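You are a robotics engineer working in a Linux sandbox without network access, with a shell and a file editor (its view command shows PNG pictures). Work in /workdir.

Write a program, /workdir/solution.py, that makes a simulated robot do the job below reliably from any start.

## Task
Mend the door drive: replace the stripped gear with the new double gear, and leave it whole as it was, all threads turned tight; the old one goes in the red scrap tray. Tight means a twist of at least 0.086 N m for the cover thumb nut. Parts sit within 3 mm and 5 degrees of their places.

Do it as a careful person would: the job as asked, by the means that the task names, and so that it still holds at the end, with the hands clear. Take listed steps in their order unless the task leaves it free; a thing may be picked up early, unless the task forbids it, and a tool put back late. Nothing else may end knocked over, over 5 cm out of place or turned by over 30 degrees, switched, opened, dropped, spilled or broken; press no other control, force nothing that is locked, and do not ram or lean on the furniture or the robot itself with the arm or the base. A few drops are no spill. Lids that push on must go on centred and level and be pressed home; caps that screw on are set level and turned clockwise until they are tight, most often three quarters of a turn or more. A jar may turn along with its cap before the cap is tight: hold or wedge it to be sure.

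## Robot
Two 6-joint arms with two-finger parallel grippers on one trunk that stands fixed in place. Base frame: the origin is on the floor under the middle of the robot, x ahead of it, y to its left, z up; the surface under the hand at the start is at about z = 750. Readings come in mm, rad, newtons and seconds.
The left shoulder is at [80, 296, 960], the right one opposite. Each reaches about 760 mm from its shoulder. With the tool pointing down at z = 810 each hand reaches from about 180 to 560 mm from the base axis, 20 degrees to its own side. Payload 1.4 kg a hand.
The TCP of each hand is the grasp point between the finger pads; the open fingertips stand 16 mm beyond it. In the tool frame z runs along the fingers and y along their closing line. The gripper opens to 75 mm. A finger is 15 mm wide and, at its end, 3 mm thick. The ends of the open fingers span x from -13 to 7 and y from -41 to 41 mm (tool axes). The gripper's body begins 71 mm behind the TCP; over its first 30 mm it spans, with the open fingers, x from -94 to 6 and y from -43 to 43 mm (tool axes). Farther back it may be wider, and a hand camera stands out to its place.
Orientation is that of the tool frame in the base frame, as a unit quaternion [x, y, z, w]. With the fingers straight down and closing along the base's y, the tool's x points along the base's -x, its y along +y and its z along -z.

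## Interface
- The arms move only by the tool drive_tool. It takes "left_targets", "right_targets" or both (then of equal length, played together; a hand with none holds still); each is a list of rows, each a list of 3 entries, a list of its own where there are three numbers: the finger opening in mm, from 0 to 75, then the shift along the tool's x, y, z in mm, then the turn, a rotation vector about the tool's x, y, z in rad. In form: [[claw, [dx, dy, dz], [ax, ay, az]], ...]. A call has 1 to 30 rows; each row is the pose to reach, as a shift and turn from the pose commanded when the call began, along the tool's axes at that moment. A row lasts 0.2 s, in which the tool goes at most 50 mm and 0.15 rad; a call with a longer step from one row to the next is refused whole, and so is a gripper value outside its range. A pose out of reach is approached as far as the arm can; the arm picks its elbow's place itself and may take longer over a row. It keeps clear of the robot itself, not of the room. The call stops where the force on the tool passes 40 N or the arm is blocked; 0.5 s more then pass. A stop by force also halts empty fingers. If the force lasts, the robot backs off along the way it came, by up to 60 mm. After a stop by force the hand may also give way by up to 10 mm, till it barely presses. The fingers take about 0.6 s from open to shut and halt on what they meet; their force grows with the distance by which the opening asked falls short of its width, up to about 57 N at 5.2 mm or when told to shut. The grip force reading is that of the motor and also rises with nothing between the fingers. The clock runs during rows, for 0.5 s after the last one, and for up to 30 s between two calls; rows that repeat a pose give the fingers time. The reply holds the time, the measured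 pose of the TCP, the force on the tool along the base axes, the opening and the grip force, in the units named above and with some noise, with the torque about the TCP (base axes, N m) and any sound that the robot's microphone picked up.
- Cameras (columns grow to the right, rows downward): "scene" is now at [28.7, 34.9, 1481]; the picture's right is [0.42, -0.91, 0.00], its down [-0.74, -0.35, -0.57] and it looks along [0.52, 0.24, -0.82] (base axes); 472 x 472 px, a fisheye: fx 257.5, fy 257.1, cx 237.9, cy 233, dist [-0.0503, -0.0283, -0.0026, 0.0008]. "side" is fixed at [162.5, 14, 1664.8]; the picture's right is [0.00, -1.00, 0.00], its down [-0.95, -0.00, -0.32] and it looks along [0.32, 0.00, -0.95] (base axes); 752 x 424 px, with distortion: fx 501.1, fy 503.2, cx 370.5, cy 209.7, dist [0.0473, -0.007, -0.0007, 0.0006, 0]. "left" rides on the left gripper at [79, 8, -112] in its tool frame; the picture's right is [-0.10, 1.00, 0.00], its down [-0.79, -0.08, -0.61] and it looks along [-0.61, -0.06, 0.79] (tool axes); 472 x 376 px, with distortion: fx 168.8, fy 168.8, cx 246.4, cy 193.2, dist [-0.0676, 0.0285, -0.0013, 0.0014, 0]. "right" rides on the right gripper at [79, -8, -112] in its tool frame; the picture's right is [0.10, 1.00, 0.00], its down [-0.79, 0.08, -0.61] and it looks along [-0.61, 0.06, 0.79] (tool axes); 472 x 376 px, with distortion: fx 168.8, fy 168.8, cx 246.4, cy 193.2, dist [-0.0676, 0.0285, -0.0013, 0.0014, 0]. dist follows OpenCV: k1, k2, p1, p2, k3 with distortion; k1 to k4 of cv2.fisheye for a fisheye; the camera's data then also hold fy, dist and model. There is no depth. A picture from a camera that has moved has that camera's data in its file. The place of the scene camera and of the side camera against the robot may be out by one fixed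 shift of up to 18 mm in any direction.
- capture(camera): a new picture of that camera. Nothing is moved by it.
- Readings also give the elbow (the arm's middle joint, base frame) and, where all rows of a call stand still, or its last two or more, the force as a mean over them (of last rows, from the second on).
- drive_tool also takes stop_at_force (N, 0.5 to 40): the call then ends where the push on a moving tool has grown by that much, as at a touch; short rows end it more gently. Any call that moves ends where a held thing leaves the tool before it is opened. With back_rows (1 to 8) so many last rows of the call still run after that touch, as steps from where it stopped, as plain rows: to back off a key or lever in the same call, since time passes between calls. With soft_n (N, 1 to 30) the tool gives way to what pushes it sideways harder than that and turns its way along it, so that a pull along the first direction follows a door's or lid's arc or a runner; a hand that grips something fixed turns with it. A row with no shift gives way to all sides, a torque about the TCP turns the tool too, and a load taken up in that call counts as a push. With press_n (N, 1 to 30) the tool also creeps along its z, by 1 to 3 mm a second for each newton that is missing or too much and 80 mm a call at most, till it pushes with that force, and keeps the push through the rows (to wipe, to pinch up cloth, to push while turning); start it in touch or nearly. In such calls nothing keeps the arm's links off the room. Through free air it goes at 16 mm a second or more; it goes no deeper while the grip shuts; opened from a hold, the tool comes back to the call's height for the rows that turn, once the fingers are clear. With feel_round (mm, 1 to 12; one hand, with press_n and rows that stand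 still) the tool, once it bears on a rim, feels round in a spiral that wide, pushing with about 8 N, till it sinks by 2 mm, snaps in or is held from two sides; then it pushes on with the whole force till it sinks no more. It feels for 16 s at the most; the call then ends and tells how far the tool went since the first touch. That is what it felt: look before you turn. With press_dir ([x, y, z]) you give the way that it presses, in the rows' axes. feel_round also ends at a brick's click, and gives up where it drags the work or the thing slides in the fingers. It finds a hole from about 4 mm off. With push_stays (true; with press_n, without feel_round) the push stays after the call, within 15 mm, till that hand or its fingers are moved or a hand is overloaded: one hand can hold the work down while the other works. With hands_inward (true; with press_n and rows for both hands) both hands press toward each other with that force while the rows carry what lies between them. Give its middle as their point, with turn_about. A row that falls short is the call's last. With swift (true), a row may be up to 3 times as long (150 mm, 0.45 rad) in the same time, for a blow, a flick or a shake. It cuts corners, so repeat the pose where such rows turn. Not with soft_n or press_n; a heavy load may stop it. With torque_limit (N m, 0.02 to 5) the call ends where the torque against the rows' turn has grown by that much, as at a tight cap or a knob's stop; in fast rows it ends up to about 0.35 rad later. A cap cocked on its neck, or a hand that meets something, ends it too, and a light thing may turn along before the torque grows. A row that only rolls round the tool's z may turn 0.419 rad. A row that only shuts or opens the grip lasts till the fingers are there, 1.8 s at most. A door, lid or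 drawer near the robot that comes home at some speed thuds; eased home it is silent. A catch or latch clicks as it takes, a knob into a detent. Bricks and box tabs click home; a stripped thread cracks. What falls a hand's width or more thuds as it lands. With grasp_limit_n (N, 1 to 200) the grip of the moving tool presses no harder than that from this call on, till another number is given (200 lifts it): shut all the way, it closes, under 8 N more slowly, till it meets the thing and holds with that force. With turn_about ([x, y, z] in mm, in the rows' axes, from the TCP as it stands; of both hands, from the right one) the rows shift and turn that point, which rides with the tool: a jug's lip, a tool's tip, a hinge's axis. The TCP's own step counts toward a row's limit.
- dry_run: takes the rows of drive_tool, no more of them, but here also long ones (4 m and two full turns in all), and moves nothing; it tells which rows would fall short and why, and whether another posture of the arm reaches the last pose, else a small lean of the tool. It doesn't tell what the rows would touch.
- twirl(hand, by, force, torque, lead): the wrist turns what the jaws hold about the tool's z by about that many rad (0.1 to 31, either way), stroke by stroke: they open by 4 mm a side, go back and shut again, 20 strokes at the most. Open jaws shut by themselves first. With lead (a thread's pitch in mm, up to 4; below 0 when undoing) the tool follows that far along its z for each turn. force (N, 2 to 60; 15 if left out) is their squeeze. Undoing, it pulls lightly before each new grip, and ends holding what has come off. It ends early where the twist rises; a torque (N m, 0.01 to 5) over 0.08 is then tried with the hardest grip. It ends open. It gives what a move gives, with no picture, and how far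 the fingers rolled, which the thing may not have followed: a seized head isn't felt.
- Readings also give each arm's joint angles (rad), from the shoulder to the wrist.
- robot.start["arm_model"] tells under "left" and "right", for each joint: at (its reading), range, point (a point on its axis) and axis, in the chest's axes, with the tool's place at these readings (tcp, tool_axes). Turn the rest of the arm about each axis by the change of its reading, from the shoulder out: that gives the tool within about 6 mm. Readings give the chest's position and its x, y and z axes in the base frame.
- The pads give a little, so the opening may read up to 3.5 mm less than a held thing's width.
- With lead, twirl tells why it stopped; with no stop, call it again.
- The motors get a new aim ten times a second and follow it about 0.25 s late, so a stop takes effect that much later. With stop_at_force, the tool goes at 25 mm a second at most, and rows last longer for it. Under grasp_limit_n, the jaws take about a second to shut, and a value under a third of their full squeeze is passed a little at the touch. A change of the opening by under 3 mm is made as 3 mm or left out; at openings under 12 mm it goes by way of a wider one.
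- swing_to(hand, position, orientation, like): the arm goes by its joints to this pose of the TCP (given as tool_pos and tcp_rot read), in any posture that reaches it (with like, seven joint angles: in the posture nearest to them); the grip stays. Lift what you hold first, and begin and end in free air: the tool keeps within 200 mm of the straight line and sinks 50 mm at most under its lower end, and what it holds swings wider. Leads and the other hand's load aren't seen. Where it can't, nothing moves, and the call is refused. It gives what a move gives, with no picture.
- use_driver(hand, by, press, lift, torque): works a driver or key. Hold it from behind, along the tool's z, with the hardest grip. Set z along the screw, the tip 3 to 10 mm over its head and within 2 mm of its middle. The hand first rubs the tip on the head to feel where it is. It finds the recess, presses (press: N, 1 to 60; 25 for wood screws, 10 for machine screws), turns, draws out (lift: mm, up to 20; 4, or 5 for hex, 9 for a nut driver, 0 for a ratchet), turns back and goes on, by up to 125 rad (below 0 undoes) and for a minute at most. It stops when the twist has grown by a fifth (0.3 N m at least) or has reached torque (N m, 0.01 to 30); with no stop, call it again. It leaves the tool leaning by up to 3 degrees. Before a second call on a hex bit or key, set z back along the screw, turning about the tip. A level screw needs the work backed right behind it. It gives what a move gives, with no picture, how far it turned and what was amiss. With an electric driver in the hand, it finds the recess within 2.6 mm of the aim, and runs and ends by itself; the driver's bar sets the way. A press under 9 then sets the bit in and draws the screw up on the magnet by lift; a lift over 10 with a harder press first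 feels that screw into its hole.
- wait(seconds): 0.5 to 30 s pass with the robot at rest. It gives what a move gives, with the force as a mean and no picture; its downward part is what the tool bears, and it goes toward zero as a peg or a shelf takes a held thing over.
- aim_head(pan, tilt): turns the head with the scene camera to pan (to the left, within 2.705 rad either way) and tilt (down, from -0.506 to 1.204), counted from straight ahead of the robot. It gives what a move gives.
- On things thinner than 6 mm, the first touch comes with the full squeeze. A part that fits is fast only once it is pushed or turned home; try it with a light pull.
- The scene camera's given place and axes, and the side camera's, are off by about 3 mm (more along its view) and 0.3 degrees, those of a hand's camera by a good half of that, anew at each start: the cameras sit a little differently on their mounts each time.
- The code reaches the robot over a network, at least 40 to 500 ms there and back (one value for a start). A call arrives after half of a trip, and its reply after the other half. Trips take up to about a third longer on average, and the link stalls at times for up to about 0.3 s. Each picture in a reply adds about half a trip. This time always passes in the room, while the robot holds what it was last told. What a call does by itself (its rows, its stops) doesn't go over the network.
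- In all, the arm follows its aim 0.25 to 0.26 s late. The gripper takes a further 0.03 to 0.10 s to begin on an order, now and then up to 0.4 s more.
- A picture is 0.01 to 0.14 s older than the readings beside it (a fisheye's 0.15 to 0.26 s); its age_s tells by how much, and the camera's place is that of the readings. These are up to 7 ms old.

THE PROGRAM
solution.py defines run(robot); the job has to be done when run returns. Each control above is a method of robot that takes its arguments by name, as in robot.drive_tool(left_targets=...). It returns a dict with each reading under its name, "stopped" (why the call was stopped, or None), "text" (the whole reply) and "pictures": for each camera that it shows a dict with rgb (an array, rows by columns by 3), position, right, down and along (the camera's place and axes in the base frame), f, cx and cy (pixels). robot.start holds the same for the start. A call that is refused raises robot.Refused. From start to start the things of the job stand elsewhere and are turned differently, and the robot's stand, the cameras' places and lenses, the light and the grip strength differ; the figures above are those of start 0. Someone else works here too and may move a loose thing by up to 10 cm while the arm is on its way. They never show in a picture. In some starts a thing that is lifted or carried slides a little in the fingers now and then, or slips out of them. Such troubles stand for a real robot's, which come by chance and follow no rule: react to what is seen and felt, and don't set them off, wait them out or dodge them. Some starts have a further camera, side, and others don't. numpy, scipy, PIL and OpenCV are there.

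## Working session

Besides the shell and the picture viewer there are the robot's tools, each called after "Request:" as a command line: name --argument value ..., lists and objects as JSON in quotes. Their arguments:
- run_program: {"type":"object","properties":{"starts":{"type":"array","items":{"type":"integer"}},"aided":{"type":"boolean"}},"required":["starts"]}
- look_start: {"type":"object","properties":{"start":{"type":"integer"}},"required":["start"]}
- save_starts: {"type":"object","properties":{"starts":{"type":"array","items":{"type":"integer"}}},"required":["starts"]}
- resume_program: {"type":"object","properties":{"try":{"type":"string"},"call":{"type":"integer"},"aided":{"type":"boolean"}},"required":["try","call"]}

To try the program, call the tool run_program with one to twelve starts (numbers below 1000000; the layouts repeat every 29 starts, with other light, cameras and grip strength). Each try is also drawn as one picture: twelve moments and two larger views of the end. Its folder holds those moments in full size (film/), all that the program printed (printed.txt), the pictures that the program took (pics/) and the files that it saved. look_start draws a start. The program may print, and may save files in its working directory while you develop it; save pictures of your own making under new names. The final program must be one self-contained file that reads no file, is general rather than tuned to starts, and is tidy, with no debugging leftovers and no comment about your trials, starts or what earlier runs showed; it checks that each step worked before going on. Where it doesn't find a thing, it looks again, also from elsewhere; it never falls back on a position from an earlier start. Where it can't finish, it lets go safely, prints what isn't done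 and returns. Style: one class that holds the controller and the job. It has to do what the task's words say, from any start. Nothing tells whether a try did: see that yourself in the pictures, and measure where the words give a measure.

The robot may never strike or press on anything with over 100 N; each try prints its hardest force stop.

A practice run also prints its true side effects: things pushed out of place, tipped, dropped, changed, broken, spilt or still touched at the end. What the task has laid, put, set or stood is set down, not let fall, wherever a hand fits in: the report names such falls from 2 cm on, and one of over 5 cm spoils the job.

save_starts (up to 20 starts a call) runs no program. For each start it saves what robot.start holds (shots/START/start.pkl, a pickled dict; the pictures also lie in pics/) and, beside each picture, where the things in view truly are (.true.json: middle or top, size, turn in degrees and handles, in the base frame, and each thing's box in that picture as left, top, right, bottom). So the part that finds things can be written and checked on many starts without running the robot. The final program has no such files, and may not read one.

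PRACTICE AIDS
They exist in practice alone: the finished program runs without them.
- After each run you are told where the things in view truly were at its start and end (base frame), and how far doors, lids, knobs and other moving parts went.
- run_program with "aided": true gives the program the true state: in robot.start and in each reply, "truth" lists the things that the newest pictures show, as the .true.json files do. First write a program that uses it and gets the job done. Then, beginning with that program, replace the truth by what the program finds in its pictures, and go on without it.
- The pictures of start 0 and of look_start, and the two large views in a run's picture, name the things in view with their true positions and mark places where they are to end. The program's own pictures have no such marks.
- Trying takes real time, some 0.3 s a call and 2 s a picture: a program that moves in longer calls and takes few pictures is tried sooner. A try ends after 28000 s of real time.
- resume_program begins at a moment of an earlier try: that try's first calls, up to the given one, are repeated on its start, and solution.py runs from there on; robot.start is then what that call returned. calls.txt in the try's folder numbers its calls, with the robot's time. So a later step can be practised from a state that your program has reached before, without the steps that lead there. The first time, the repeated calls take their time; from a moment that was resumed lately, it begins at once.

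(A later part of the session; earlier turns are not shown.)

Request:
run_program --starts '[119,121,123,125,127,130,132,133,136,137,140,142]' --aided true

```text
start 119: the program ran to its end; ended at 840 s after 486 calls; force stops 0; side effects: none; picture: runs/026_start119/film.png
truly, at the start (base frame, mm): double gear middle [433.0, 180.0, 770.0], turned -63.0 degrees; drive cover middle [465.0, 40.0, 808.0], turned -90.0 degrees; cover thumb nut middle [465.0, 40.0, 831.0], turned -90.0 degrees; red scrap tray top [497.0, -165.0, 762.0], turned -90.0 degrees; drive board middle [435.0, 40.0, 754.0], turned -90.0 degrees; door drive middle [465.0, 40.0, 796.0], turned -90.0 degrees; scrap tray middle [497.0, -165.0, 767.0], turned -90.0 degrees; drive leaflet middle [690.0, 20.0, 886.0], turned -90.0 degrees
truly, at the end (base frame, mm): double gear middle [463.0, 67.0, 806.0], turned -64.0 degrees; drive cover middle [462.0, 43.0, 808.0], turned -91.0 degrees; cover thumb nut middle [462.0, 42.0, 831.0], turned 88.0 degrees; stripped gear middle [491.0, -171.0, 774.0], turned -129.0 degrees; red scrap tray top [497.0, -165.0, 762.0], turned -90.0 degrees; scrap tray middle [497.0, -165.0, 767.0], turned -90.0 degrees; drive board middle [435.0, 40.0, 754.0], turned -90.0 degrees; door drive middle [462.0, 42.0, 796.0], turned -91.0 degrees
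truly, parts that move: battery lid turns from 0 (shut) to 115 (open) degrees: -0 at the start, -0 to -0 on the way, -0 at the end; bit case lid turns from 0 (shut) to 125 (open) degrees: -0 at the start, -0 to -0 on the way, -0 at the end
Done: find the drive.
Done: take off the nut.
Done: take off the cover.
Done: take out the output gear.
Done: take out the stripped gear.
Done: fit the new gear.
Done: fit the output gear.
Done: fit the cover.
The nut took 6.2 turns, against 6.0 to undo it, and 0.20 N m.
Done: screw the nut tight.
Done: put the stripped gear in the tray.

start 121: the program ran to its end; ended at 728 s after 418 calls; force stops 0; side effects: none; picture: runs/026_start121/film.png
truly, at the start (base frame, mm): double gear middle [347.0, 190.0, 770.0], turned -123.0 degrees; drive cover middle [477.0, 39.0, 808.0], turned -45.0 degrees; cover thumb nut middle [477.0, 39.0, 831.0], turned -45.0 degrees; red scrap tray top [645.0, -83.0, 762.0], turned -45.0 degrees; door drive middle [477.0, 39.0, 796.0], turned -45.0 degrees; drive board middle [456.0, 18.0, 754.0], turned -45.0 degrees; drive leaflet middle [650.0, 184.0, 886.0], turned -45.0 degrees; tester switch middle [257.0, 474.0, 777.0], slid to 0.0 (shut 0.0, open 12.0); polish tin lid middle [385.0, 463.0, 766.0], turned -45.0 degrees; polish tin middle [385.0, 463.0, 759.0], turned -45.0 degrees; lamp tester middle [258.0, 498.0, 764.0], turned -45.0 degrees; battery lid middle [236.0, 510.0, 773.0], turned to -0.0 degrees (shut 0.0, open 115.0); scrap tray middle [645.0, -83.0, 767.0], turned -45.0 degrees
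truly, at the end (base frame, mm): double gear middle [452.0, 62.0, 806.0], turned -124.0 degrees; drive cover middle [470.0, 44.0, 808.0], turned -45.0 degrees; cover thumb nut middle [470.0, 44.0, 831.0], turned 171.0 degrees; stripped gear middle [641.0, -85.0, 774.0], turned -78.0 degrees; red scrap tray top [646.0, -83.0, 762.0], turned -45.0 degrees; battery lid middle [236.0, 510.0, 773.0], turned to -0.0 degrees (shut 0.0, open 115.0); lamp tester middle [258.0, 498.0, 764.0], turned -45.0 degrees; polish tin lid middle [385.0, 463.0, 766.0], turned -45.0 degrees; polish tin middle [385.0, 463.0, 759.0], turned -45.0 degrees; model bonnet middle [139.0, 570.0, 754.0], turned -45.0 degrees; rechargeable cell middle [222.0, 662.0, 757.0], turned -45.0 degrees; rechargeable cell middle [208.0, 676.0, 757.0], turned -45.0 degrees; model roof panel middle [82.0, 646.0, 758.0], turned -45.0 degrees; lid middle [183.0, 701.0, 792.0], turned -45.0 degrees; turntable middle [380.0, 641.0, 763.0], turned -45.0 degrees; black paint pot middle [183.0, 701.0, 772.0], turned -45.0 degrees
truly, parts that move: tester switch slides from 0 (shut) to 12 (open) mm: 0 at the start, 0 to 0 on the way, 0 at the end; battery lid turns from 0 (shut) to 115 (open) degrees: -0 at the start, -0 to -0 on the way, -0 at the end; turntable plate turns from 0 (shut) to 360 (open) degrees: 0 at the start, 0 to 0 on the way, 0 at the end; bit case lid turns from 0 (shut) to 125 (open) degrees: -0 at the start, -0 to -0 on the way, -0 at the end
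Done: find the drive.
Done: take off the nut.
Done: take off the cover.
Done: take out the output gear.
Done: take out the stripped gear.
Done: fit the new gear.
Done: fit the output gear.
Done: fit the cover.
The nut took 6.2 turns, against 6.0 to undo it, and 0.23 N m.
Done: screw the nut tight.
Done: put the stripped gear in the tray.

start 123: the program ran to its end; ended at 916 s after 426 calls; force stops 0; side effects: none; picture: runs/026_start123/film.png
truly, at the start (base frame, mm): double gear middle [337.0, 158.0, 770.0], turned -89.0 degrees; drive cover middle [442.0, 4.0, 808.0], turned -45.0 degrees; cover thumb nut middle [442.0, 4.0, 831.0], turned -45.0 degrees; red scrap tray top [610.0, -119.0, 762.0], turned -45.0 degrees; door drive middle [442.0, 4.0, 796.0], turned -45.0 degrees; drive board middle [421.0, -18.0, 754.0], turned -45.0 degrees; drive leaflet middle [615.0, 148.0, 886.0], turned -45.0 degrees; scrap tray middle [610.0, -119.0, 767.0], turned -45.0 degrees; polish tin lid middle [350.0, 428.0, 766.0], turned -45.0 degrees; polish tin middle [350.0, 428.0, 759.0], turned -45.0 degrees; tester switch middle [221.0, 439.0, 777.0], slid to 0.0 (shut 0.0, open 12.0); lamp tester middle [222.0, 463.0, 764.0], turned -45.0 degrees; battery lid middle [201.0, 474.0, 773.0], turned to -0.0 degrees (shut 0.0, open 115.0)
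truly, at the end (base frame, mm): double gear middle [419.0, 25.0, 806.0], turned -62.0 degrees; drive cover middle [437.0, 8.0, 808.0], turned -44.0 degrees; cover thumb nut middle [437.0, 7.0, 831.0], turned 168.0 degrees; stripped gear middle [602.0, -122.0, 774.0], turned -95.0 degrees; red scrap tray top [610.0, -119.0, 762.0], turned -45.0 degrees; battery lid middle [201.0, 474.0, 773.0], turned to -0.0 degrees (shut 0.0, open 115.0); lamp tester middle [222.0, 463.0, 764.0], turned -45.0 degrees; polish tin lid middle [350.0, 428.0, 766.0], turned -45.0 degrees; polish tin middle [350.0, 428.0, 759.0], turned -45.0 degrees; turntable key middle [303.0, 565.0, 767.0], slid to -0.0 (shut 0.0, open 2.0); model bonnet middle [103.0, 535.0, 754.0], turned -45.0 degrees; rechargeable cell middle [186.0, 627.0, 757.0], turned -45.0 degrees; turntable plate middle [354.0, 615.0, 780.0], turned to 0.0 degrees (shut 0.0, open 360.0); turntable middle [344.0, 606.0, 763.0], turned -45.0 degrees; rechargeable cell middle [172.0, 641.0, 757.0], turned -45.0 degrees; lid middle [148.0, 665.0, 792.0], turned -45.0 degrees
truly, parts that move: tester switch slides from 0 (shut) to 12 (open) mm: 0 at the start, 0 to 0 on the way, 0 at the end; battery lid turns from 0 (shut) to 115 (open) degrees: -0 at the start, -0 to -0 on the way, -0 at the end; turntable key slides from 0 (shut) to 2 (open) mm: -0 at the start, -0 to -0 on the way, -0 at the end; turntable plate turns from 0 (shut) to 360 (open) degrees: 0 at the start, 0 to 0 on the way, 0 at the end
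Done: find the drive.
Done: take off the nut.
Done: take off the cover.
Done: take out the output gear.
Done: take out the stripped gear.
Done: fit the new gear.
Done: fit the output gear.
Done: fit the cover.
The nut took 6.2 turns, against 6.0 to undo it, and 0.24 N m.
Done: screw the nut tight.
Done: put the stripped gear in the tray.

start 125: the program ran to its end; ended at 810 s after 412 calls; force stops 0; side effects: none; picture: runs/026_start125/film.png
truly, at the start (base frame, mm): double gear middle [348.0, 51.0, 770.0], turned 151.0 degrees; drive cover middle [442.0, 74.0, 808.0], turned -45.0 degrees; cover thumb nut middle [442.0, 74.0, 831.0], turned -45.0 degrees; red scrap tray top [610.0, -48.0, 762.0], turned -45.0 degrees; door drive middle [442.0, 74.0, 796.0], turned -45.0 degrees; drive board middle [421.0, 53.0, 754.0], turned -45.0 degrees; drive leaflet middle [615.0, 219.0, 886.0], turned -45.0 degrees; polish tin lid middle [350.0, 499.0, 766.0], turned -45.0 degrees; polish tin middle [350.0, 499.0, 759.0], turned -45.0 degrees; tester switch middle [221.0, 510.0, 777.0], slid to 0.0 (shut 0.0, open 12.0); scrap tray middle [610.0, -48.0, 767.0], turned -45.0 degrees; lamp tester middle [222.0, 534.0, 764.0], turned -45.0 degrees; battery lid middle [200.0, 545.0, 773.0], turned to -0.0 degrees (shut 0.0, open 115.0)
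truly, at the end (base frame, mm): double gear middle [418.0, 95.0, 806.0], turned 151.0 degrees; drive cover middle [436.0, 78.0, 808.0], turned -45.0 degrees; cover thumb nut middle [436.0, 77.0, 831.0], turned 171.0 degrees; stripped gear middle [596.0, -54.0, 774.0], turned -81.0 degrees; red scrap tray top [610.0, -48.0, 762.0], turned -45.0 degrees; lamp tester middle [222.0, 534.0, 764.0], turned -45.0 degrees; battery lid middle [200.0, 545.0, 773.0], turned to -0.0 degrees (shut 0.0, open 115.0); polish tin lid middle [350.0, 499.0, 766.0], turned -45.0 degrees; polish tin middle [350.0, 499.0, 759.0], turned -45.0 degrees; model bonnet middle [103.0, 605.0, 754.0], turned -45.0 degrees; turntable key middle [303.0, 636.0, 767.0], slid to -0.0 (shut 0.0, open 2.0); turntable plate middle [353.0, 686.0, 780.0], turned to 0.0 degrees (shut 0.0, open 360.0); rechargeable cell middle [186.0, 698.0, 757.0], turned -45.0 degrees; turntable middle [344.0, 677.0, 763.0], turned -45.0 degrees; door drive middle [436.0, 77.0, 796.0], turned -45.0 degrees; rechargeable cell middle [172.0, 712.0, 757.0], turned -45.0 degrees
truly, parts that move: tester switch slides from 0 (shut) to 12 (open) mm: 0 at the start, 0 to 0 on the way, 0 at the end; battery lid turns from 0 (shut) to 115 (open) degrees: -0 at the start, -0 to -0 on the way, -0 at the end; turntable key slides from 0 (shut) to 2 (open) mm: -0 at the start, -0 to -0 on the way, -0 at the end; turntable plate turns from 0 (shut) to 360 (open) degrees: 0 at the start, 0 to 0 on the way, 0 at the end; tweezer leg turns from 0 (shut) to 2 (open) degrees: -0 at the start, -0 to -0 on the way, -0 at the end; bit case lid turns from 0 (shut) to 125 (open) degrees: -0 at the start, -0 to -0 on the way, -0 at the end
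Done: find the drive.
Done: take off the nut.
Done: take off the cover.
Done: take out the output gear.
Done: take out the stripped gear.
Done: fit the new gear.
Done: fit the output gear.
Done: fit the cover.
The nut took 6.2 turns, against 6.0 to undo it, and 0.26 N m.
Done: screw the nut tight.
Done: put the stripped gear in the tray.

start 127: the program ran to its end; ended at 1012 s after 520 calls; force stops 0; side effects: none; picture: runs/026_start127/film.png
truly, at the start (base frame, mm): double gear middle [287.0, 270.0, 770.0], turned -138.0 degrees; drive cover middle [442.0, 74.0, 808.0], turned -45.0 degrees; cover thumb nut middle [442.0, 74.0, 831.0], turned -45.0 degrees; red scrap tray top [610.0, -48.0, 762.0], turned -45.0 degrees; door drive middle [442.0, 74.0, 796.0], turned -45.0 degrees; drive board middle [421.0, 53.0, 754.0], turned -45.0 degrees; drive leaflet middle [615.0, 219.0, 886.0], turned -45.0 degrees; polish tin lid middle [350.0, 499.0, 766.0], turned -45.0 degrees; polish tin middle [350.0, 499.0, 759.0], turned -45.0 degrees; tester switch middle [221.0, 510.0, 777.0], slid to 0.0 (shut 0.0, open 12.0); lamp tester middle [222.0, 534.0, 764.0], turned -45.0 degrees; battery lid middle [200.0, 545.0, 773.0], turned to -0.0 degrees (shut 0.0, open 115.0); scrap tray middle [610.0, -48.0, 767.0], turned -45.0 degrees; craft mat middle [707.0, 283.0, 751.0], turned -45.0 degrees; tweezer leg middle [549.0, 567.0, 756.0], turned to -0.0 degrees (shut 0.0, open 2.0); tweezers middle [560.0, 577.0, 751.0], turned 42.0 degrees
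truly, at the end (base frame, mm): drive cover middle [437.0, 77.0, 808.0], turned -47.0 degrees; cover thumb nut middle [437.0, 77.0, 831.0], turned 173.0 degrees; stripped gear middle [595.0, -52.0, 774.0], turned -80.0 degrees; red scrap tray top [610.0, -47.0, 762.0], turned -45.0 degrees; tester switch middle [221.0, 510.0, 777.0], slid to 0.0 (shut 0.0, open 12.0); lamp tester middle [222.0, 534.0, 764.0], turned -45.0 degrees; battery lid middle [200.0, 545.0, 773.0], turned to -0.0 degrees (shut 0.0, open 115.0); polish tin lid middle [350.0, 499.0, 766.0], turned -45.0 degrees; polish tin middle [350.0, 499.0, 759.0], turned -45.0 degrees; model bonnet middle [103.0, 605.0, 754.0], turned -45.0 degrees; turntable key middle [303.0, 636.0, 767.0], slid to -0.0 (shut 0.0, open 2.0); turntable plate middle [353.0, 686.0, 780.0], turned to 0.0 degrees (shut 0.0, open 360.0); rechargeable cell middle [186.0, 698.0, 757.0], turned -45.0 degrees; turntable middle [344.0, 677.0, 763.0], turned -45.0 degrees; rechargeable cell middle [172.0, 712.0, 757.0], turned -45.0 degrees; door drive middle [437.0, 77.0, 796.0], turned -47.0 degrees
truly, parts that move: tester switch slides from 0 (shut) to 12 (open) mm: 0 at the start, 0 to 0 on the way, 0 at the end; battery lid turns from 0 (shut) to 115 (open) degrees: -0 at the start, -0 to -0 on the way, -0 at the end; tweezer leg turns from 0 (shut) to 2 (open) degrees: -0 at the start, -0 to -0 on the way, -0 at the end; turntable key slides from 0 (shut) to 2 (open) mm: -0 at the start, -0 to -0 on the way, -0 at the end; turntable plate turns from 0 (shut) to 360 (open) degrees: 0 at the start, 0 to 0 on the way, 0 at the end
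Done: find the drive.
Done: take off the nut.
Done: take off the cover.
Done: take out the output gear.
Done: take out the stripped gear.
Done: fit the new gear.
Done: fit the output gear.
Done: fit the cover.
The nut took 6.1 turns, against 6.0 to undo it, and 0.25 N m.
Done: screw the nut tight.
Done: put the stripped gear in the tray.

start 130: the program ran to its end; ended at 800 s after 479 calls; force stops 0; side effects: none; picture: runs/026_start130/film.png
truly, at the start (base frame, mm): double gear middle [384.0, 183.0, 770.0], turned -137.0 degrees; drive cover middle [442.0, 4.0, 808.0], turned -45.0 degrees; cover thumb nut middle [442.0, 4.0, 831.0], turned -45.0 degrees; red scrap tray top [610.0, -119.0, 762.0], turned -45.0 degrees; door drive middle [442.0, 4.0, 796.0], turned -45.0 degrees; drive board middle [421.0, -18.0, 754.0], turned -45.0 degrees; drive leaflet middle [615.0, 149.0, 886.0], turned -45.0 degrees; polish tin lid middle [350.0, 428.0, 766.0], turned -45.0 degrees; polish tin middle [350.0, 428.0, 759.0], turned -45.0 degrees; tester switch middle [221.0, 439.0, 777.0], slid to 0.0 (shut 0.0, open 12.0); lamp tester middle [222.0, 463.0, 764.0], turned -45.0 degrees; battery lid middle [200.0, 474.0, 773.0], turned to -0.0 degrees (shut 0.0, open 115.0); scrap tray middle [610.0, -119.0, 767.0], turned -45.0 degrees
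truly, at the end (base frame, mm): double gear middle [420.0, 27.0, 806.0], turned -138.0 degrees; drive cover middle [438.0, 9.0, 808.0], turned -45.0 degrees; cover thumb nut middle [438.0, 8.0, 831.0], turned 172.0 degrees; stripped gear middle [607.0, -120.0, 774.0], turned -85.0 degrees; red scrap tray top [612.0, -118.0, 762.0], turned -46.0 degrees; tester switch middle [221.0, 439.0, 777.0], slid to 0.0 (shut 0.0, open 12.0); battery lid middle [200.0, 474.0, 773.0], turned to -0.0 degrees (shut 0.0, open 115.0); lamp tester middle [222.0, 463.0, 764.0], turned -45.0 degrees; polish tin lid middle [350.0, 428.0, 766.0], turned -45.0 degrees; polish tin middle [350.0, 428.0, 759.0], turned -45.0 degrees; model bonnet middle [103.0, 535.0, 754.0], turned -45.0 degrees; rechargeable cell middle [186.0, 627.0, 757.0], turned -45.0 degrees; turntable plate middle [353.0, 615.0, 780.0], turned to 0.0 degrees (shut 0.0, open 360.0); turntable middle [344.0, 606.0, 763.0], turned -45.0 degrees; rechargeable cell middle [172.0, 641.0, 757.0], turned -45.0 degrees; lid middle [148.0, 665.0, 792.0], turned -45.0 degrees
truly, parts that move: tester switch slides from 0 (shut) to 12 (open) mm: 0 at the start, 0 to 0 on the way, 0 at the end; battery lid turns from 0 (shut) to 115 (open) degrees: -0 at the start, -0 to -0 on the way, -0 at the end; turntable key slides from 0 (shut) to 2 (open) mm: -0 at the start, -0 to -0 on the way, -0 at the end; turntable plate turns from 0 (shut) to 360 (open) degrees: 0 at the start, 0 to 0 on the way, 0 at the end; tweezer leg turns from 0 (shut) to 2 (open) degrees: -0 at the start, -0 to -0 on the way, -0 at the end
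Done: find the drive.
Done: take off the nut.
Done: take off the cover.
Done: take out the output gear.
Done: take out the stripped gear.
Done: fit the new gear.
Done: fit the output gear.
Done: fit the cover.
The nut took 6.2 turns, against 6.0 to undo it, and 0.28 N m.
Done: screw the nut tight.
Done: put the stripped gear in the tray.

start 132: the program ran to its end; ended at 873 s after 463 calls; force stops 0; side effects: none; picture: runs/026_start132/film.png
truly, at the start (base frame, mm): double gear middle [602.0, 88.0, 770.0], turned -123.0 degrees; drive cover middle [515.0, 90.0, 808.0], turned -90.0 degrees; cover thumb nut middle [515.0, 90.0, 831.0], turned -90.0 degrees; red scrap tray top [547.0, -115.0, 762.0], turned -90.0 degrees; drive board middle [485.0, 90.0, 754.0], turned -90.0 degrees; door drive middle [515.0, 90.0, 796.0], turned -90.0 degrees; scrap tray middle [547.0, -115.0, 767.0], turned -90.0 degrees
truly, at the end (base frame, mm): double gear middle [514.0, 115.0, 806.0], turned -160.0 degrees; drive cover middle [513.0, 91.0, 808.0], turned -91.0 degrees; cover thumb nut middle [513.0, 90.0, 831.0], turned -92.0 degrees; stripped gear middle [541.0, -117.0, 774.0], turned -104.0 degrees; red scrap tray top [547.0, -115.0, 762.0], turned -90.0 degrees; drive board middle [485.0, 90.0, 754.0], turned -90.0 degrees; door drive middle [513.0, 90.0, 796.0], turned -91.0 degrees
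truly, parts that move: tester switch slides from 0 (shut) to 12 (open) mm: 0 at the start, 0 to 0 on the way, 0 at the end; battery lid turns from 0 (shut) to 115 (open) degrees: -0 at the start, -0 to -0 on the way, -0 at the end
Done: find the drive.
Done: take off the nut.
Done: take off the cover.
Done: take out the output gear.
Done: take out the stripped gear.
Done: fit the new gear.
Done: fit the output gear.
Done: fit the cover.
The nut took 6.2 turns, against 6.6 to undo it, and 0.32 N m.
Done: screw the nut tight.
Done: put the stripped gear in the tray.

start 133: the program ran to its end; ended at 883 s after 438 calls; force stops 0; side effects: none; picture: runs/026_start133/film.png
truly, at the start (base frame, mm): double gear middle [208.0, 160.0, 770.0], turned -30.0 degrees; drive cover middle [371.0, 74.0, 808.0], turned -45.0 degrees; cover thumb nut middle [371.0, 74.0, 831.0], turned -45.0 degrees; red scrap tray top [539.0, -48.0, 762.0], turned -45.0 degrees; drive leaflet middle [544.0, 219.0, 886.0], turned -45.0 degrees; door drive middle [371.0, 74.0, 796.0], turned -45.0 degrees; drive board middle [350.0, 53.0, 754.0], turned -45.0 degrees; scrap tray middle [539.0, -48.0, 767.0], turned -45.0 degrees; polish tin lid middle [279.0, 499.0, 766.0], turned -45.0 degrees; polish tin middle [279.0, 499.0, 759.0], turned -45.0 degrees; craft mat middle [636.0, 283.0, 751.0], turned -45.0 degrees; lamp tester middle [151.0, 533.0, 764.0], turned -45.0 degrees; battery lid middle [130.0, 545.0, 773.0], turned to -0.0 degrees (shut 0.0, open 115.0); screwdriver middle [547.0, 489.0, 762.0], turned -6.0 degrees; tweezer leg middle [478.0, 567.0, 756.0], turned to -0.0 degrees (shut 0.0, open 2.0); tweezers middle [489.0, 577.0, 751.0], turned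 42.0 degrees
truly, at the end (base frame, mm): double gear middle [346.0, 98.0, 806.0], turned -6.0 degrees; drive cover middle [364.0, 81.0, 808.0], turned -45.0 degrees; cover thumb nut middle [363.0, 81.0, 831.0], turned -177.0 degrees; stripped gear middle [536.0, -49.0, 774.0], turned -52.0 degrees; red scrap tray top [540.0, -48.0, 762.0], turned -45.0 degrees; polish tin lid middle [279.0, 499.0, 766.0], turned -45.0 degrees; polish tin middle [279.0, 499.0, 759.0], turned -45.0 degrees; lamp tester middle [151.0, 533.0, 764.0], turned -45.0 degrees; battery lid middle [130.0, 545.0, 773.0], turned to -0.0 degrees (shut 0.0, open 115.0); door drive middle [363.0, 81.0, 796.0], turned -45.0 degrees; model bonnet middle [32.0, 605.0, 754.0], turned -45.0 degrees; drive leaflet middle [544.0, 219.0, 886.0], turned -45.0 degrees; turntable plate middle [283.0, 686.0, 780.0], turned to 0.0 degrees (shut 0.0, open 360.0); turntable middle [273.0, 677.0, 763.0], turned -45.0 degrees; drive board middle [350.0, 53.0, 754.0], turned -45.0 degrees; rechargeable cell middle [115.0, 698.0, 757.0], turned -45.0 degrees
truly, parts that move: battery lid turns from 0 (shut) to 115 (open) degrees: -0 at the start, -0 to -0 on the way, -0 at the end; tweezer leg turns from 0 (shut) to 2 (open) degrees: -0 at the start, -0 to -0 on the way, -0 at the end; bit case lid turns from 0 (shut) to 125 (open) degrees: -0 at the start, -0 to -0 on the way, -0 at the end; turntable plate turns from 0 (shut) to 360 (open) degrees: 0 at the start, 0 to 0 on the way, 0 at the end
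Done: find the drive.
Done: take off the nut.
Done: take off the cover.
Done: take out the output gear.
Done: take out the stripped gear.
Done: fit the new gear.
Done: fit the output gear.
Done: fit the cover.
The nut took 6.1 turns, against 6.0 to undo it, and 0.22 N m.
Done: screw the nut tight.
Done: put the stripped gear in the tray.

start 136: the program ran to its end; ended at 964 s after 531 calls; force stops 0; side effects: none; picture: runs/026_start136/film.png
truly, at the start (base frame, mm): double gear middle [204.0, 183.0, 770.0], turned 73.0 degrees; drive cover middle [371.0, 74.0, 808.0], turned -45.0 degrees; cover thumb nut middle [371.0, 74.0, 831.0], turned -45.0 degrees; red scrap tray top [539.0, -48.0, 762.0], turned -45.0 degrees; door drive middle [371.0, 74.0, 796.0], turned -45.0 degrees; drive board middle [350.0, 53.0, 754.0], turned -45.0 degrees; drive leaflet middle [544.0, 219.0, 886.0], turned -45.0 degrees; scrap tray middle [539.0, -48.0, 767.0], turned -45.0 degrees; polish tin lid middle [279.0, 499.0, 766.0], turned -45.0 degrees; polish tin middle [279.0, 499.0, 759.0], turned -45.0 degrees; console screw bag middle [487.0, 469.0, 755.0]; lamp tester middle [151.0, 533.0, 764.0], turned -45.0 degrees
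truly, at the end (base frame, mm): double gear middle [347.0, 97.0, 806.0], turned 76.0 degrees; drive cover middle [366.0, 79.0, 808.0], turned -45.0 degrees; cover thumb nut middle [365.0, 79.0, 831.0], turned -165.0 degrees; stripped gear middle [535.0, -49.0, 774.0], turned -81.0 degrees; red scrap tray top [539.0, -48.0, 762.0], turned -45.0 degrees; polish tin lid middle [279.0, 499.0, 766.0], turned -45.0 degrees; polish tin middle [279.0, 499.0, 759.0], turned -45.0 degrees; lamp tester middle [151.0, 533.0, 764.0], turned -45.0 degrees; battery lid middle [130.0, 545.0, 773.0], turned to -0.0 degrees (shut 0.0, open 115.0); turntable key middle [232.0, 636.0, 767.0], slid to -0.0 (shut 0.0, open 2.0); drive leaflet middle [544.0, 219.0, 886.0], turned -45.0 degrees; door drive middle [365.0, 79.0, 796.0], turned -45.0 degrees; turntable plate middle [283.0, 686.0, 780.0], turned to 0.0 degrees (shut 0.0, open 360.0); model bonnet middle [32.0, 605.0, 754.0], turned -45.0 degrees; bit case lid middle [444.0, 604.0, 768.0], turned to -0.0 degrees (shut 0.0, open 125.0); turntable middle [273.0, 677.0, 763.0], turned -45.0 degrees
truly, parts that move: battery lid turns from 0 (shut) to 115 (open) degrees: -0 at the start, -0 to -0 on the way, -0 at the end; turntable key slides from 0 (shut) to 2 (open) mm: -0 at the start, -0 to -0 on the way, -0 at the end; turntable plate turns from 0 (shut) to 360 (open) degrees: 0 at the start, 0 to 0 on the way, 0 at the end; bit case lid turns from 0 (shut) to 125 (open) degrees: -0 at the start, -0 to -0 on the way, -0 at the end; tweezer leg turns from 0 (shut) to 2 (open) degrees: -0 at the start, -0 to -0 on the way, -0 at the end; tester switch slides from 0 (shut) to 12 (open) mm: 0 at the start, 0 to 0 on the way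, 0 at the end
Done: find the drive.
Done: take off the nut.
Done: take off the cover.
Done: take out the output gear.
Done: take out the stripped gear.
Done: fit the new gear.
Done: fit the output gear.
Done: fit the cover.
The nut took 6.4 turns, against 6.0 to undo it, and 0.22 N m.
Done: screw the nut tight.
Done: put the stripped gear in the tray.

start 137: the program ran to its end; ended at 802 s after 444 calls; force stops 0; side effects: none; picture: runs/026_start137/film.png
truly, at the start (base frame, mm): double gear middle [288.0, 204.0, 770.0], turned 141.0 degrees; drive cover middle [442.0, 4.0, 808.0], turned -45.0 degrees; cover thumb nut middle [442.0, 4.0, 831.0], turned -45.0 degrees; red scrap tray top [610.0, -119.0, 762.0], turned -45.0 degrees; drive board middle [421.0, -18.0, 754.0], turned -45.0 degrees; door drive middle [442.0, 4.0, 796.0], turned -45.0 degrees; drive leaflet middle [615.0, 148.0, 886.0], turned -45.0 degrees; polish tin lid middle [350.0, 428.0, 766.0], turned -45.0 degrees; polish tin middle [350.0, 428.0, 759.0], turned -45.0 degrees; tester switch middle [221.0, 439.0, 777.0], slid to 0.0 (shut 0.0, open 12.0); scrap tray middle [610.0, -119.0, 767.0], turned -45.0 degrees; lamp tester middle [222.0, 463.0, 764.0], turned -45.0 degrees; battery lid middle [201.0, 474.0, 773.0], turned to -0.0 degrees (shut 0.0, open 115.0)
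truly, at the end (base frame, mm): double gear middle [420.0, 25.0, 806.0], turned 140.0 degrees; drive cover middle [437.0, 8.0, 808.0], turned -45.0 degrees; cover thumb nut middle [437.0, 8.0, 831.0], turned 169.0 degrees; stripped gear middle [604.0, -123.0, 774.0], turned -83.0 degrees; red scrap tray top [612.0, -118.0, 762.0], turned -45.0 degrees; tester switch middle [221.0, 439.0, 777.0], slid to 0.0 (shut 0.0, open 12.0); battery lid middle [201.0, 474.0, 773.0], turned to -0.0 degrees (shut 0.0, open 115.0); lamp tester middle [222.0, 463.0, 764.0], turned -45.0 degrees; polish tin lid middle [350.0, 428.0, 766.0], turned -45.0 degrees; polish tin middle [350.0, 428.0, 759.0], turned -45.0 degrees; turntable key middle [303.0, 565.0, 767.0], slid to -0.0 (shut 0.0, open 2.0); model bonnet middle [103.0, 535.0, 754.0], turned -45.0 degrees; turntable plate middle [354.0, 615.0, 780.0], turned to 0.0 degrees (shut 0.0, open 360.0); rechargeable cell middle [186.0, 627.0, 757.0], turned -45.0 degrees; turntable middle [344.0, 606.0, 763.0], turned -45.0 degrees; rechargeable cell middle [172.0, 641.0, 757.0], turned -45.0 degrees
truly, parts that move: tester switch slides from 0 (shut) to 12 (open) mm: 0 at the start, 0 to 0 on the way, 0 at the end; battery lid turns from 0 (shut) to 115 (open) degrees: -0 at the start, -0 to -0 on the way, -0 at the end; turntable key slides from 0 (shut) to 2 (open) mm: -0 at the start, -0 to -0 on the way, -0 at the end; turntable plate turns from 0 (shut) to 360 (open) degrees: 0 at the start, 0 to 0 on the way, 0 at the end
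Done: find the drive.
Done: take off the nut.
Done: take off the cover.
Done: take out the output gear.
Done: take out the stripped gear.
Done: fit the new gear.
Done: fit the output gear.
Done: fit the cover.
The nut took 6.2 turns, against 6.0 to undo it, and 0.27 N m.
Done: screw the nut tight.
Done: put the stripped gear in the tray.

start 140: the program ran to its end; ended at 787 s after 450 calls; force stops 0; side effects: none; picture: runs/026_start140/film.png
truly, at the start (base frame, mm): double gear middle [334.0, 246.0, 770.0], turned -135.0 degrees; drive cover middle [477.0, 39.0, 808.0], turned -45.0 degrees; cover thumb nut middle [477.0, 39.0, 831.0], turned -45.0 degrees; red scrap tray top [645.0, -83.0, 762.0], turned -45.0 degrees; door drive middle [477.0, 39.0, 796.0], turned -45.0 degrees; drive board middle [456.0, 18.0, 754.0], turned -45.0 degrees; tester switch middle [256.0, 474.0, 777.0], slid to 0.0 (shut 0.0, open 12.0); polish tin lid middle [385.0, 463.0, 766.0], turned -45.0 degrees; polish tin middle [385.0, 463.0, 759.0], turned -45.0 degrees; drive leaflet middle [650.0, 184.0, 886.0], turned -45.0 degrees; lamp tester middle [257.0, 498.0, 764.0], turned -45.0 degrees; battery lid middle [236.0, 510.0, 773.0], turned to -0.0 degrees (shut 0.0, open 115.0); scrap tray middle [645.0, -83.0, 767.0], turned -45.0 degrees
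truly, at the end (base frame, mm): double gear middle [456.0, 58.0, 806.0], turned -139.0 degrees; drive cover middle [473.0, 41.0, 808.0], turned -47.0 degrees; cover thumb nut middle [473.0, 40.0, 831.0], turned 171.0 degrees; stripped gear middle [640.0, -80.0, 774.0], turned -79.0 degrees; red scrap tray top [645.0, -83.0, 762.0], turned -45.0 degrees; tester switch middle [256.0, 474.0, 777.0], slid to 0.0 (shut 0.0, open 12.0); battery lid middle [236.0, 510.0, 773.0], turned to -0.0 degrees (shut 0.0, open 115.0); lamp tester middle [257.0, 498.0, 764.0], turned -45.0 degrees; polish tin lid middle [385.0, 463.0, 766.0], turned -45.0 degrees; polish tin middle [385.0, 463.0, 759.0], turned -45.0 degrees; model bonnet middle [138.0, 570.0, 754.0], turned -45.0 degrees; turntable key middle [338.0, 600.0, 767.0], slid to -0.0 (shut 0.0, open 2.0); rechargeable cell middle [222.0, 662.0, 757.0], turned -45.0 degrees; rechargeable cell middle [207.0, 676.0, 757.0], turned -45.0 degrees; model roof panel middle [82.0, 646.0, 758.0], turned -45.0 degrees; turntable plate middle [389.0, 651.0, 780.0], turned to 0.0 degrees (shut 0.0, open 360.0)
truly, parts that move: tester switch slides from 0 (shut) to 12 (open) mm: 0 at the start, 0 to 0 on the way, 0 at the end; battery lid turns from 0 (shut) to 115 (open) degrees: -0 at the start, -0 to -0 on the way, -0 at the end; turntable key slides from 0 (shut) to 2 (open) mm: -0 at the start, -0 to -0 on the way, -0 at the end; turntable plate turns from 0 (shut) to 360 (open) degrees: 0 at the start, 0 to 0 on the way, 0 at the end; bit case lid turns from 0 (shut) to 125 (open) degrees: -0 at the start, -0 to -0 on the way, -0 at the end; tweezer leg turns from 0 (shut) to 2 (open) degrees: -0 at the start, -0 to -0 on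 the way, -0 at the end
Done: find the drive.
Done: take off the nut.
Done: take off the cover.
Done: take out the output gear.
Done: take out the stripped gear.
Done: fit the new gear.
Done: fit the output gear.
Done: fit the cover.
The nut took 6.2 turns, against 6.0 to undo it, and 0.23 N m.
Done: screw the nut tight.
Done: put the stripped gear in the tray.

start 142: the program ran to its end; ended at 815 s after 498 calls; force stops 0; side effects: none; picture: runs/026_start142/film.png
truly, at the start (base frame, mm): double gear middle [439.0, 58.0, 770.0], turned -177.0 degrees; drive cover middle [515.0, 90.0, 808.0], turned -90.0 degrees; cover thumb nut middle [515.0, 90.0, 831.0], turned -90.0 degrees; red scrap tray top [547.0, -115.0, 762.0], turned -90.0 degrees; drive board middle [485.0, 90.0, 754.0], turned -90.0 degrees; door drive middle [515.0, 90.0, 796.0], turned -90.0 degrees; scrap tray middle [547.0, -115.0, 767.0], turned -90.0 degrees
truly, at the end (base frame, mm): double gear middle [515.0, 115.0, 806.0], turned 178.0 degrees; drive cover middle [514.0, 91.0, 808.0], turned -94.0 degrees; cover thumb nut middle [513.0, 90.0, 831.0], turned 89.0 degrees; stripped gear middle [541.0, -121.0, 774.0], turned -107.0 degrees; red scrap tray top [547.0, -115.0, 762.0], turned -90.0 degrees; drive board middle [485.0, 90.0, 754.0], turned -90.0 degrees; door drive middle [513.0, 90.0, 796.0], turned -94.0 degrees
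truly, parts that move: tester switch slides from 0 (shut) to 12 (open) mm: 0 at the start, 0 to 0 on the way, 0 at the end; battery lid turns from 0 (shut) to 115 (open) degrees: -0 at the start, -0 to -0 on the way, -0 at the end
Done: find the drive.
Done: take off the nut.
Done: take off the cover.
Done: take out the output gear.
Done: take out the stripped gear.
Done: fit the new gear.
Done: fit the output gear.
Done: fit the cover.
The nut took 6.3 turns, against 6.3 to undo it, and 0.29 N m.
Done: screw the nut tight.
Done: put the stripped gear in the tray.
```

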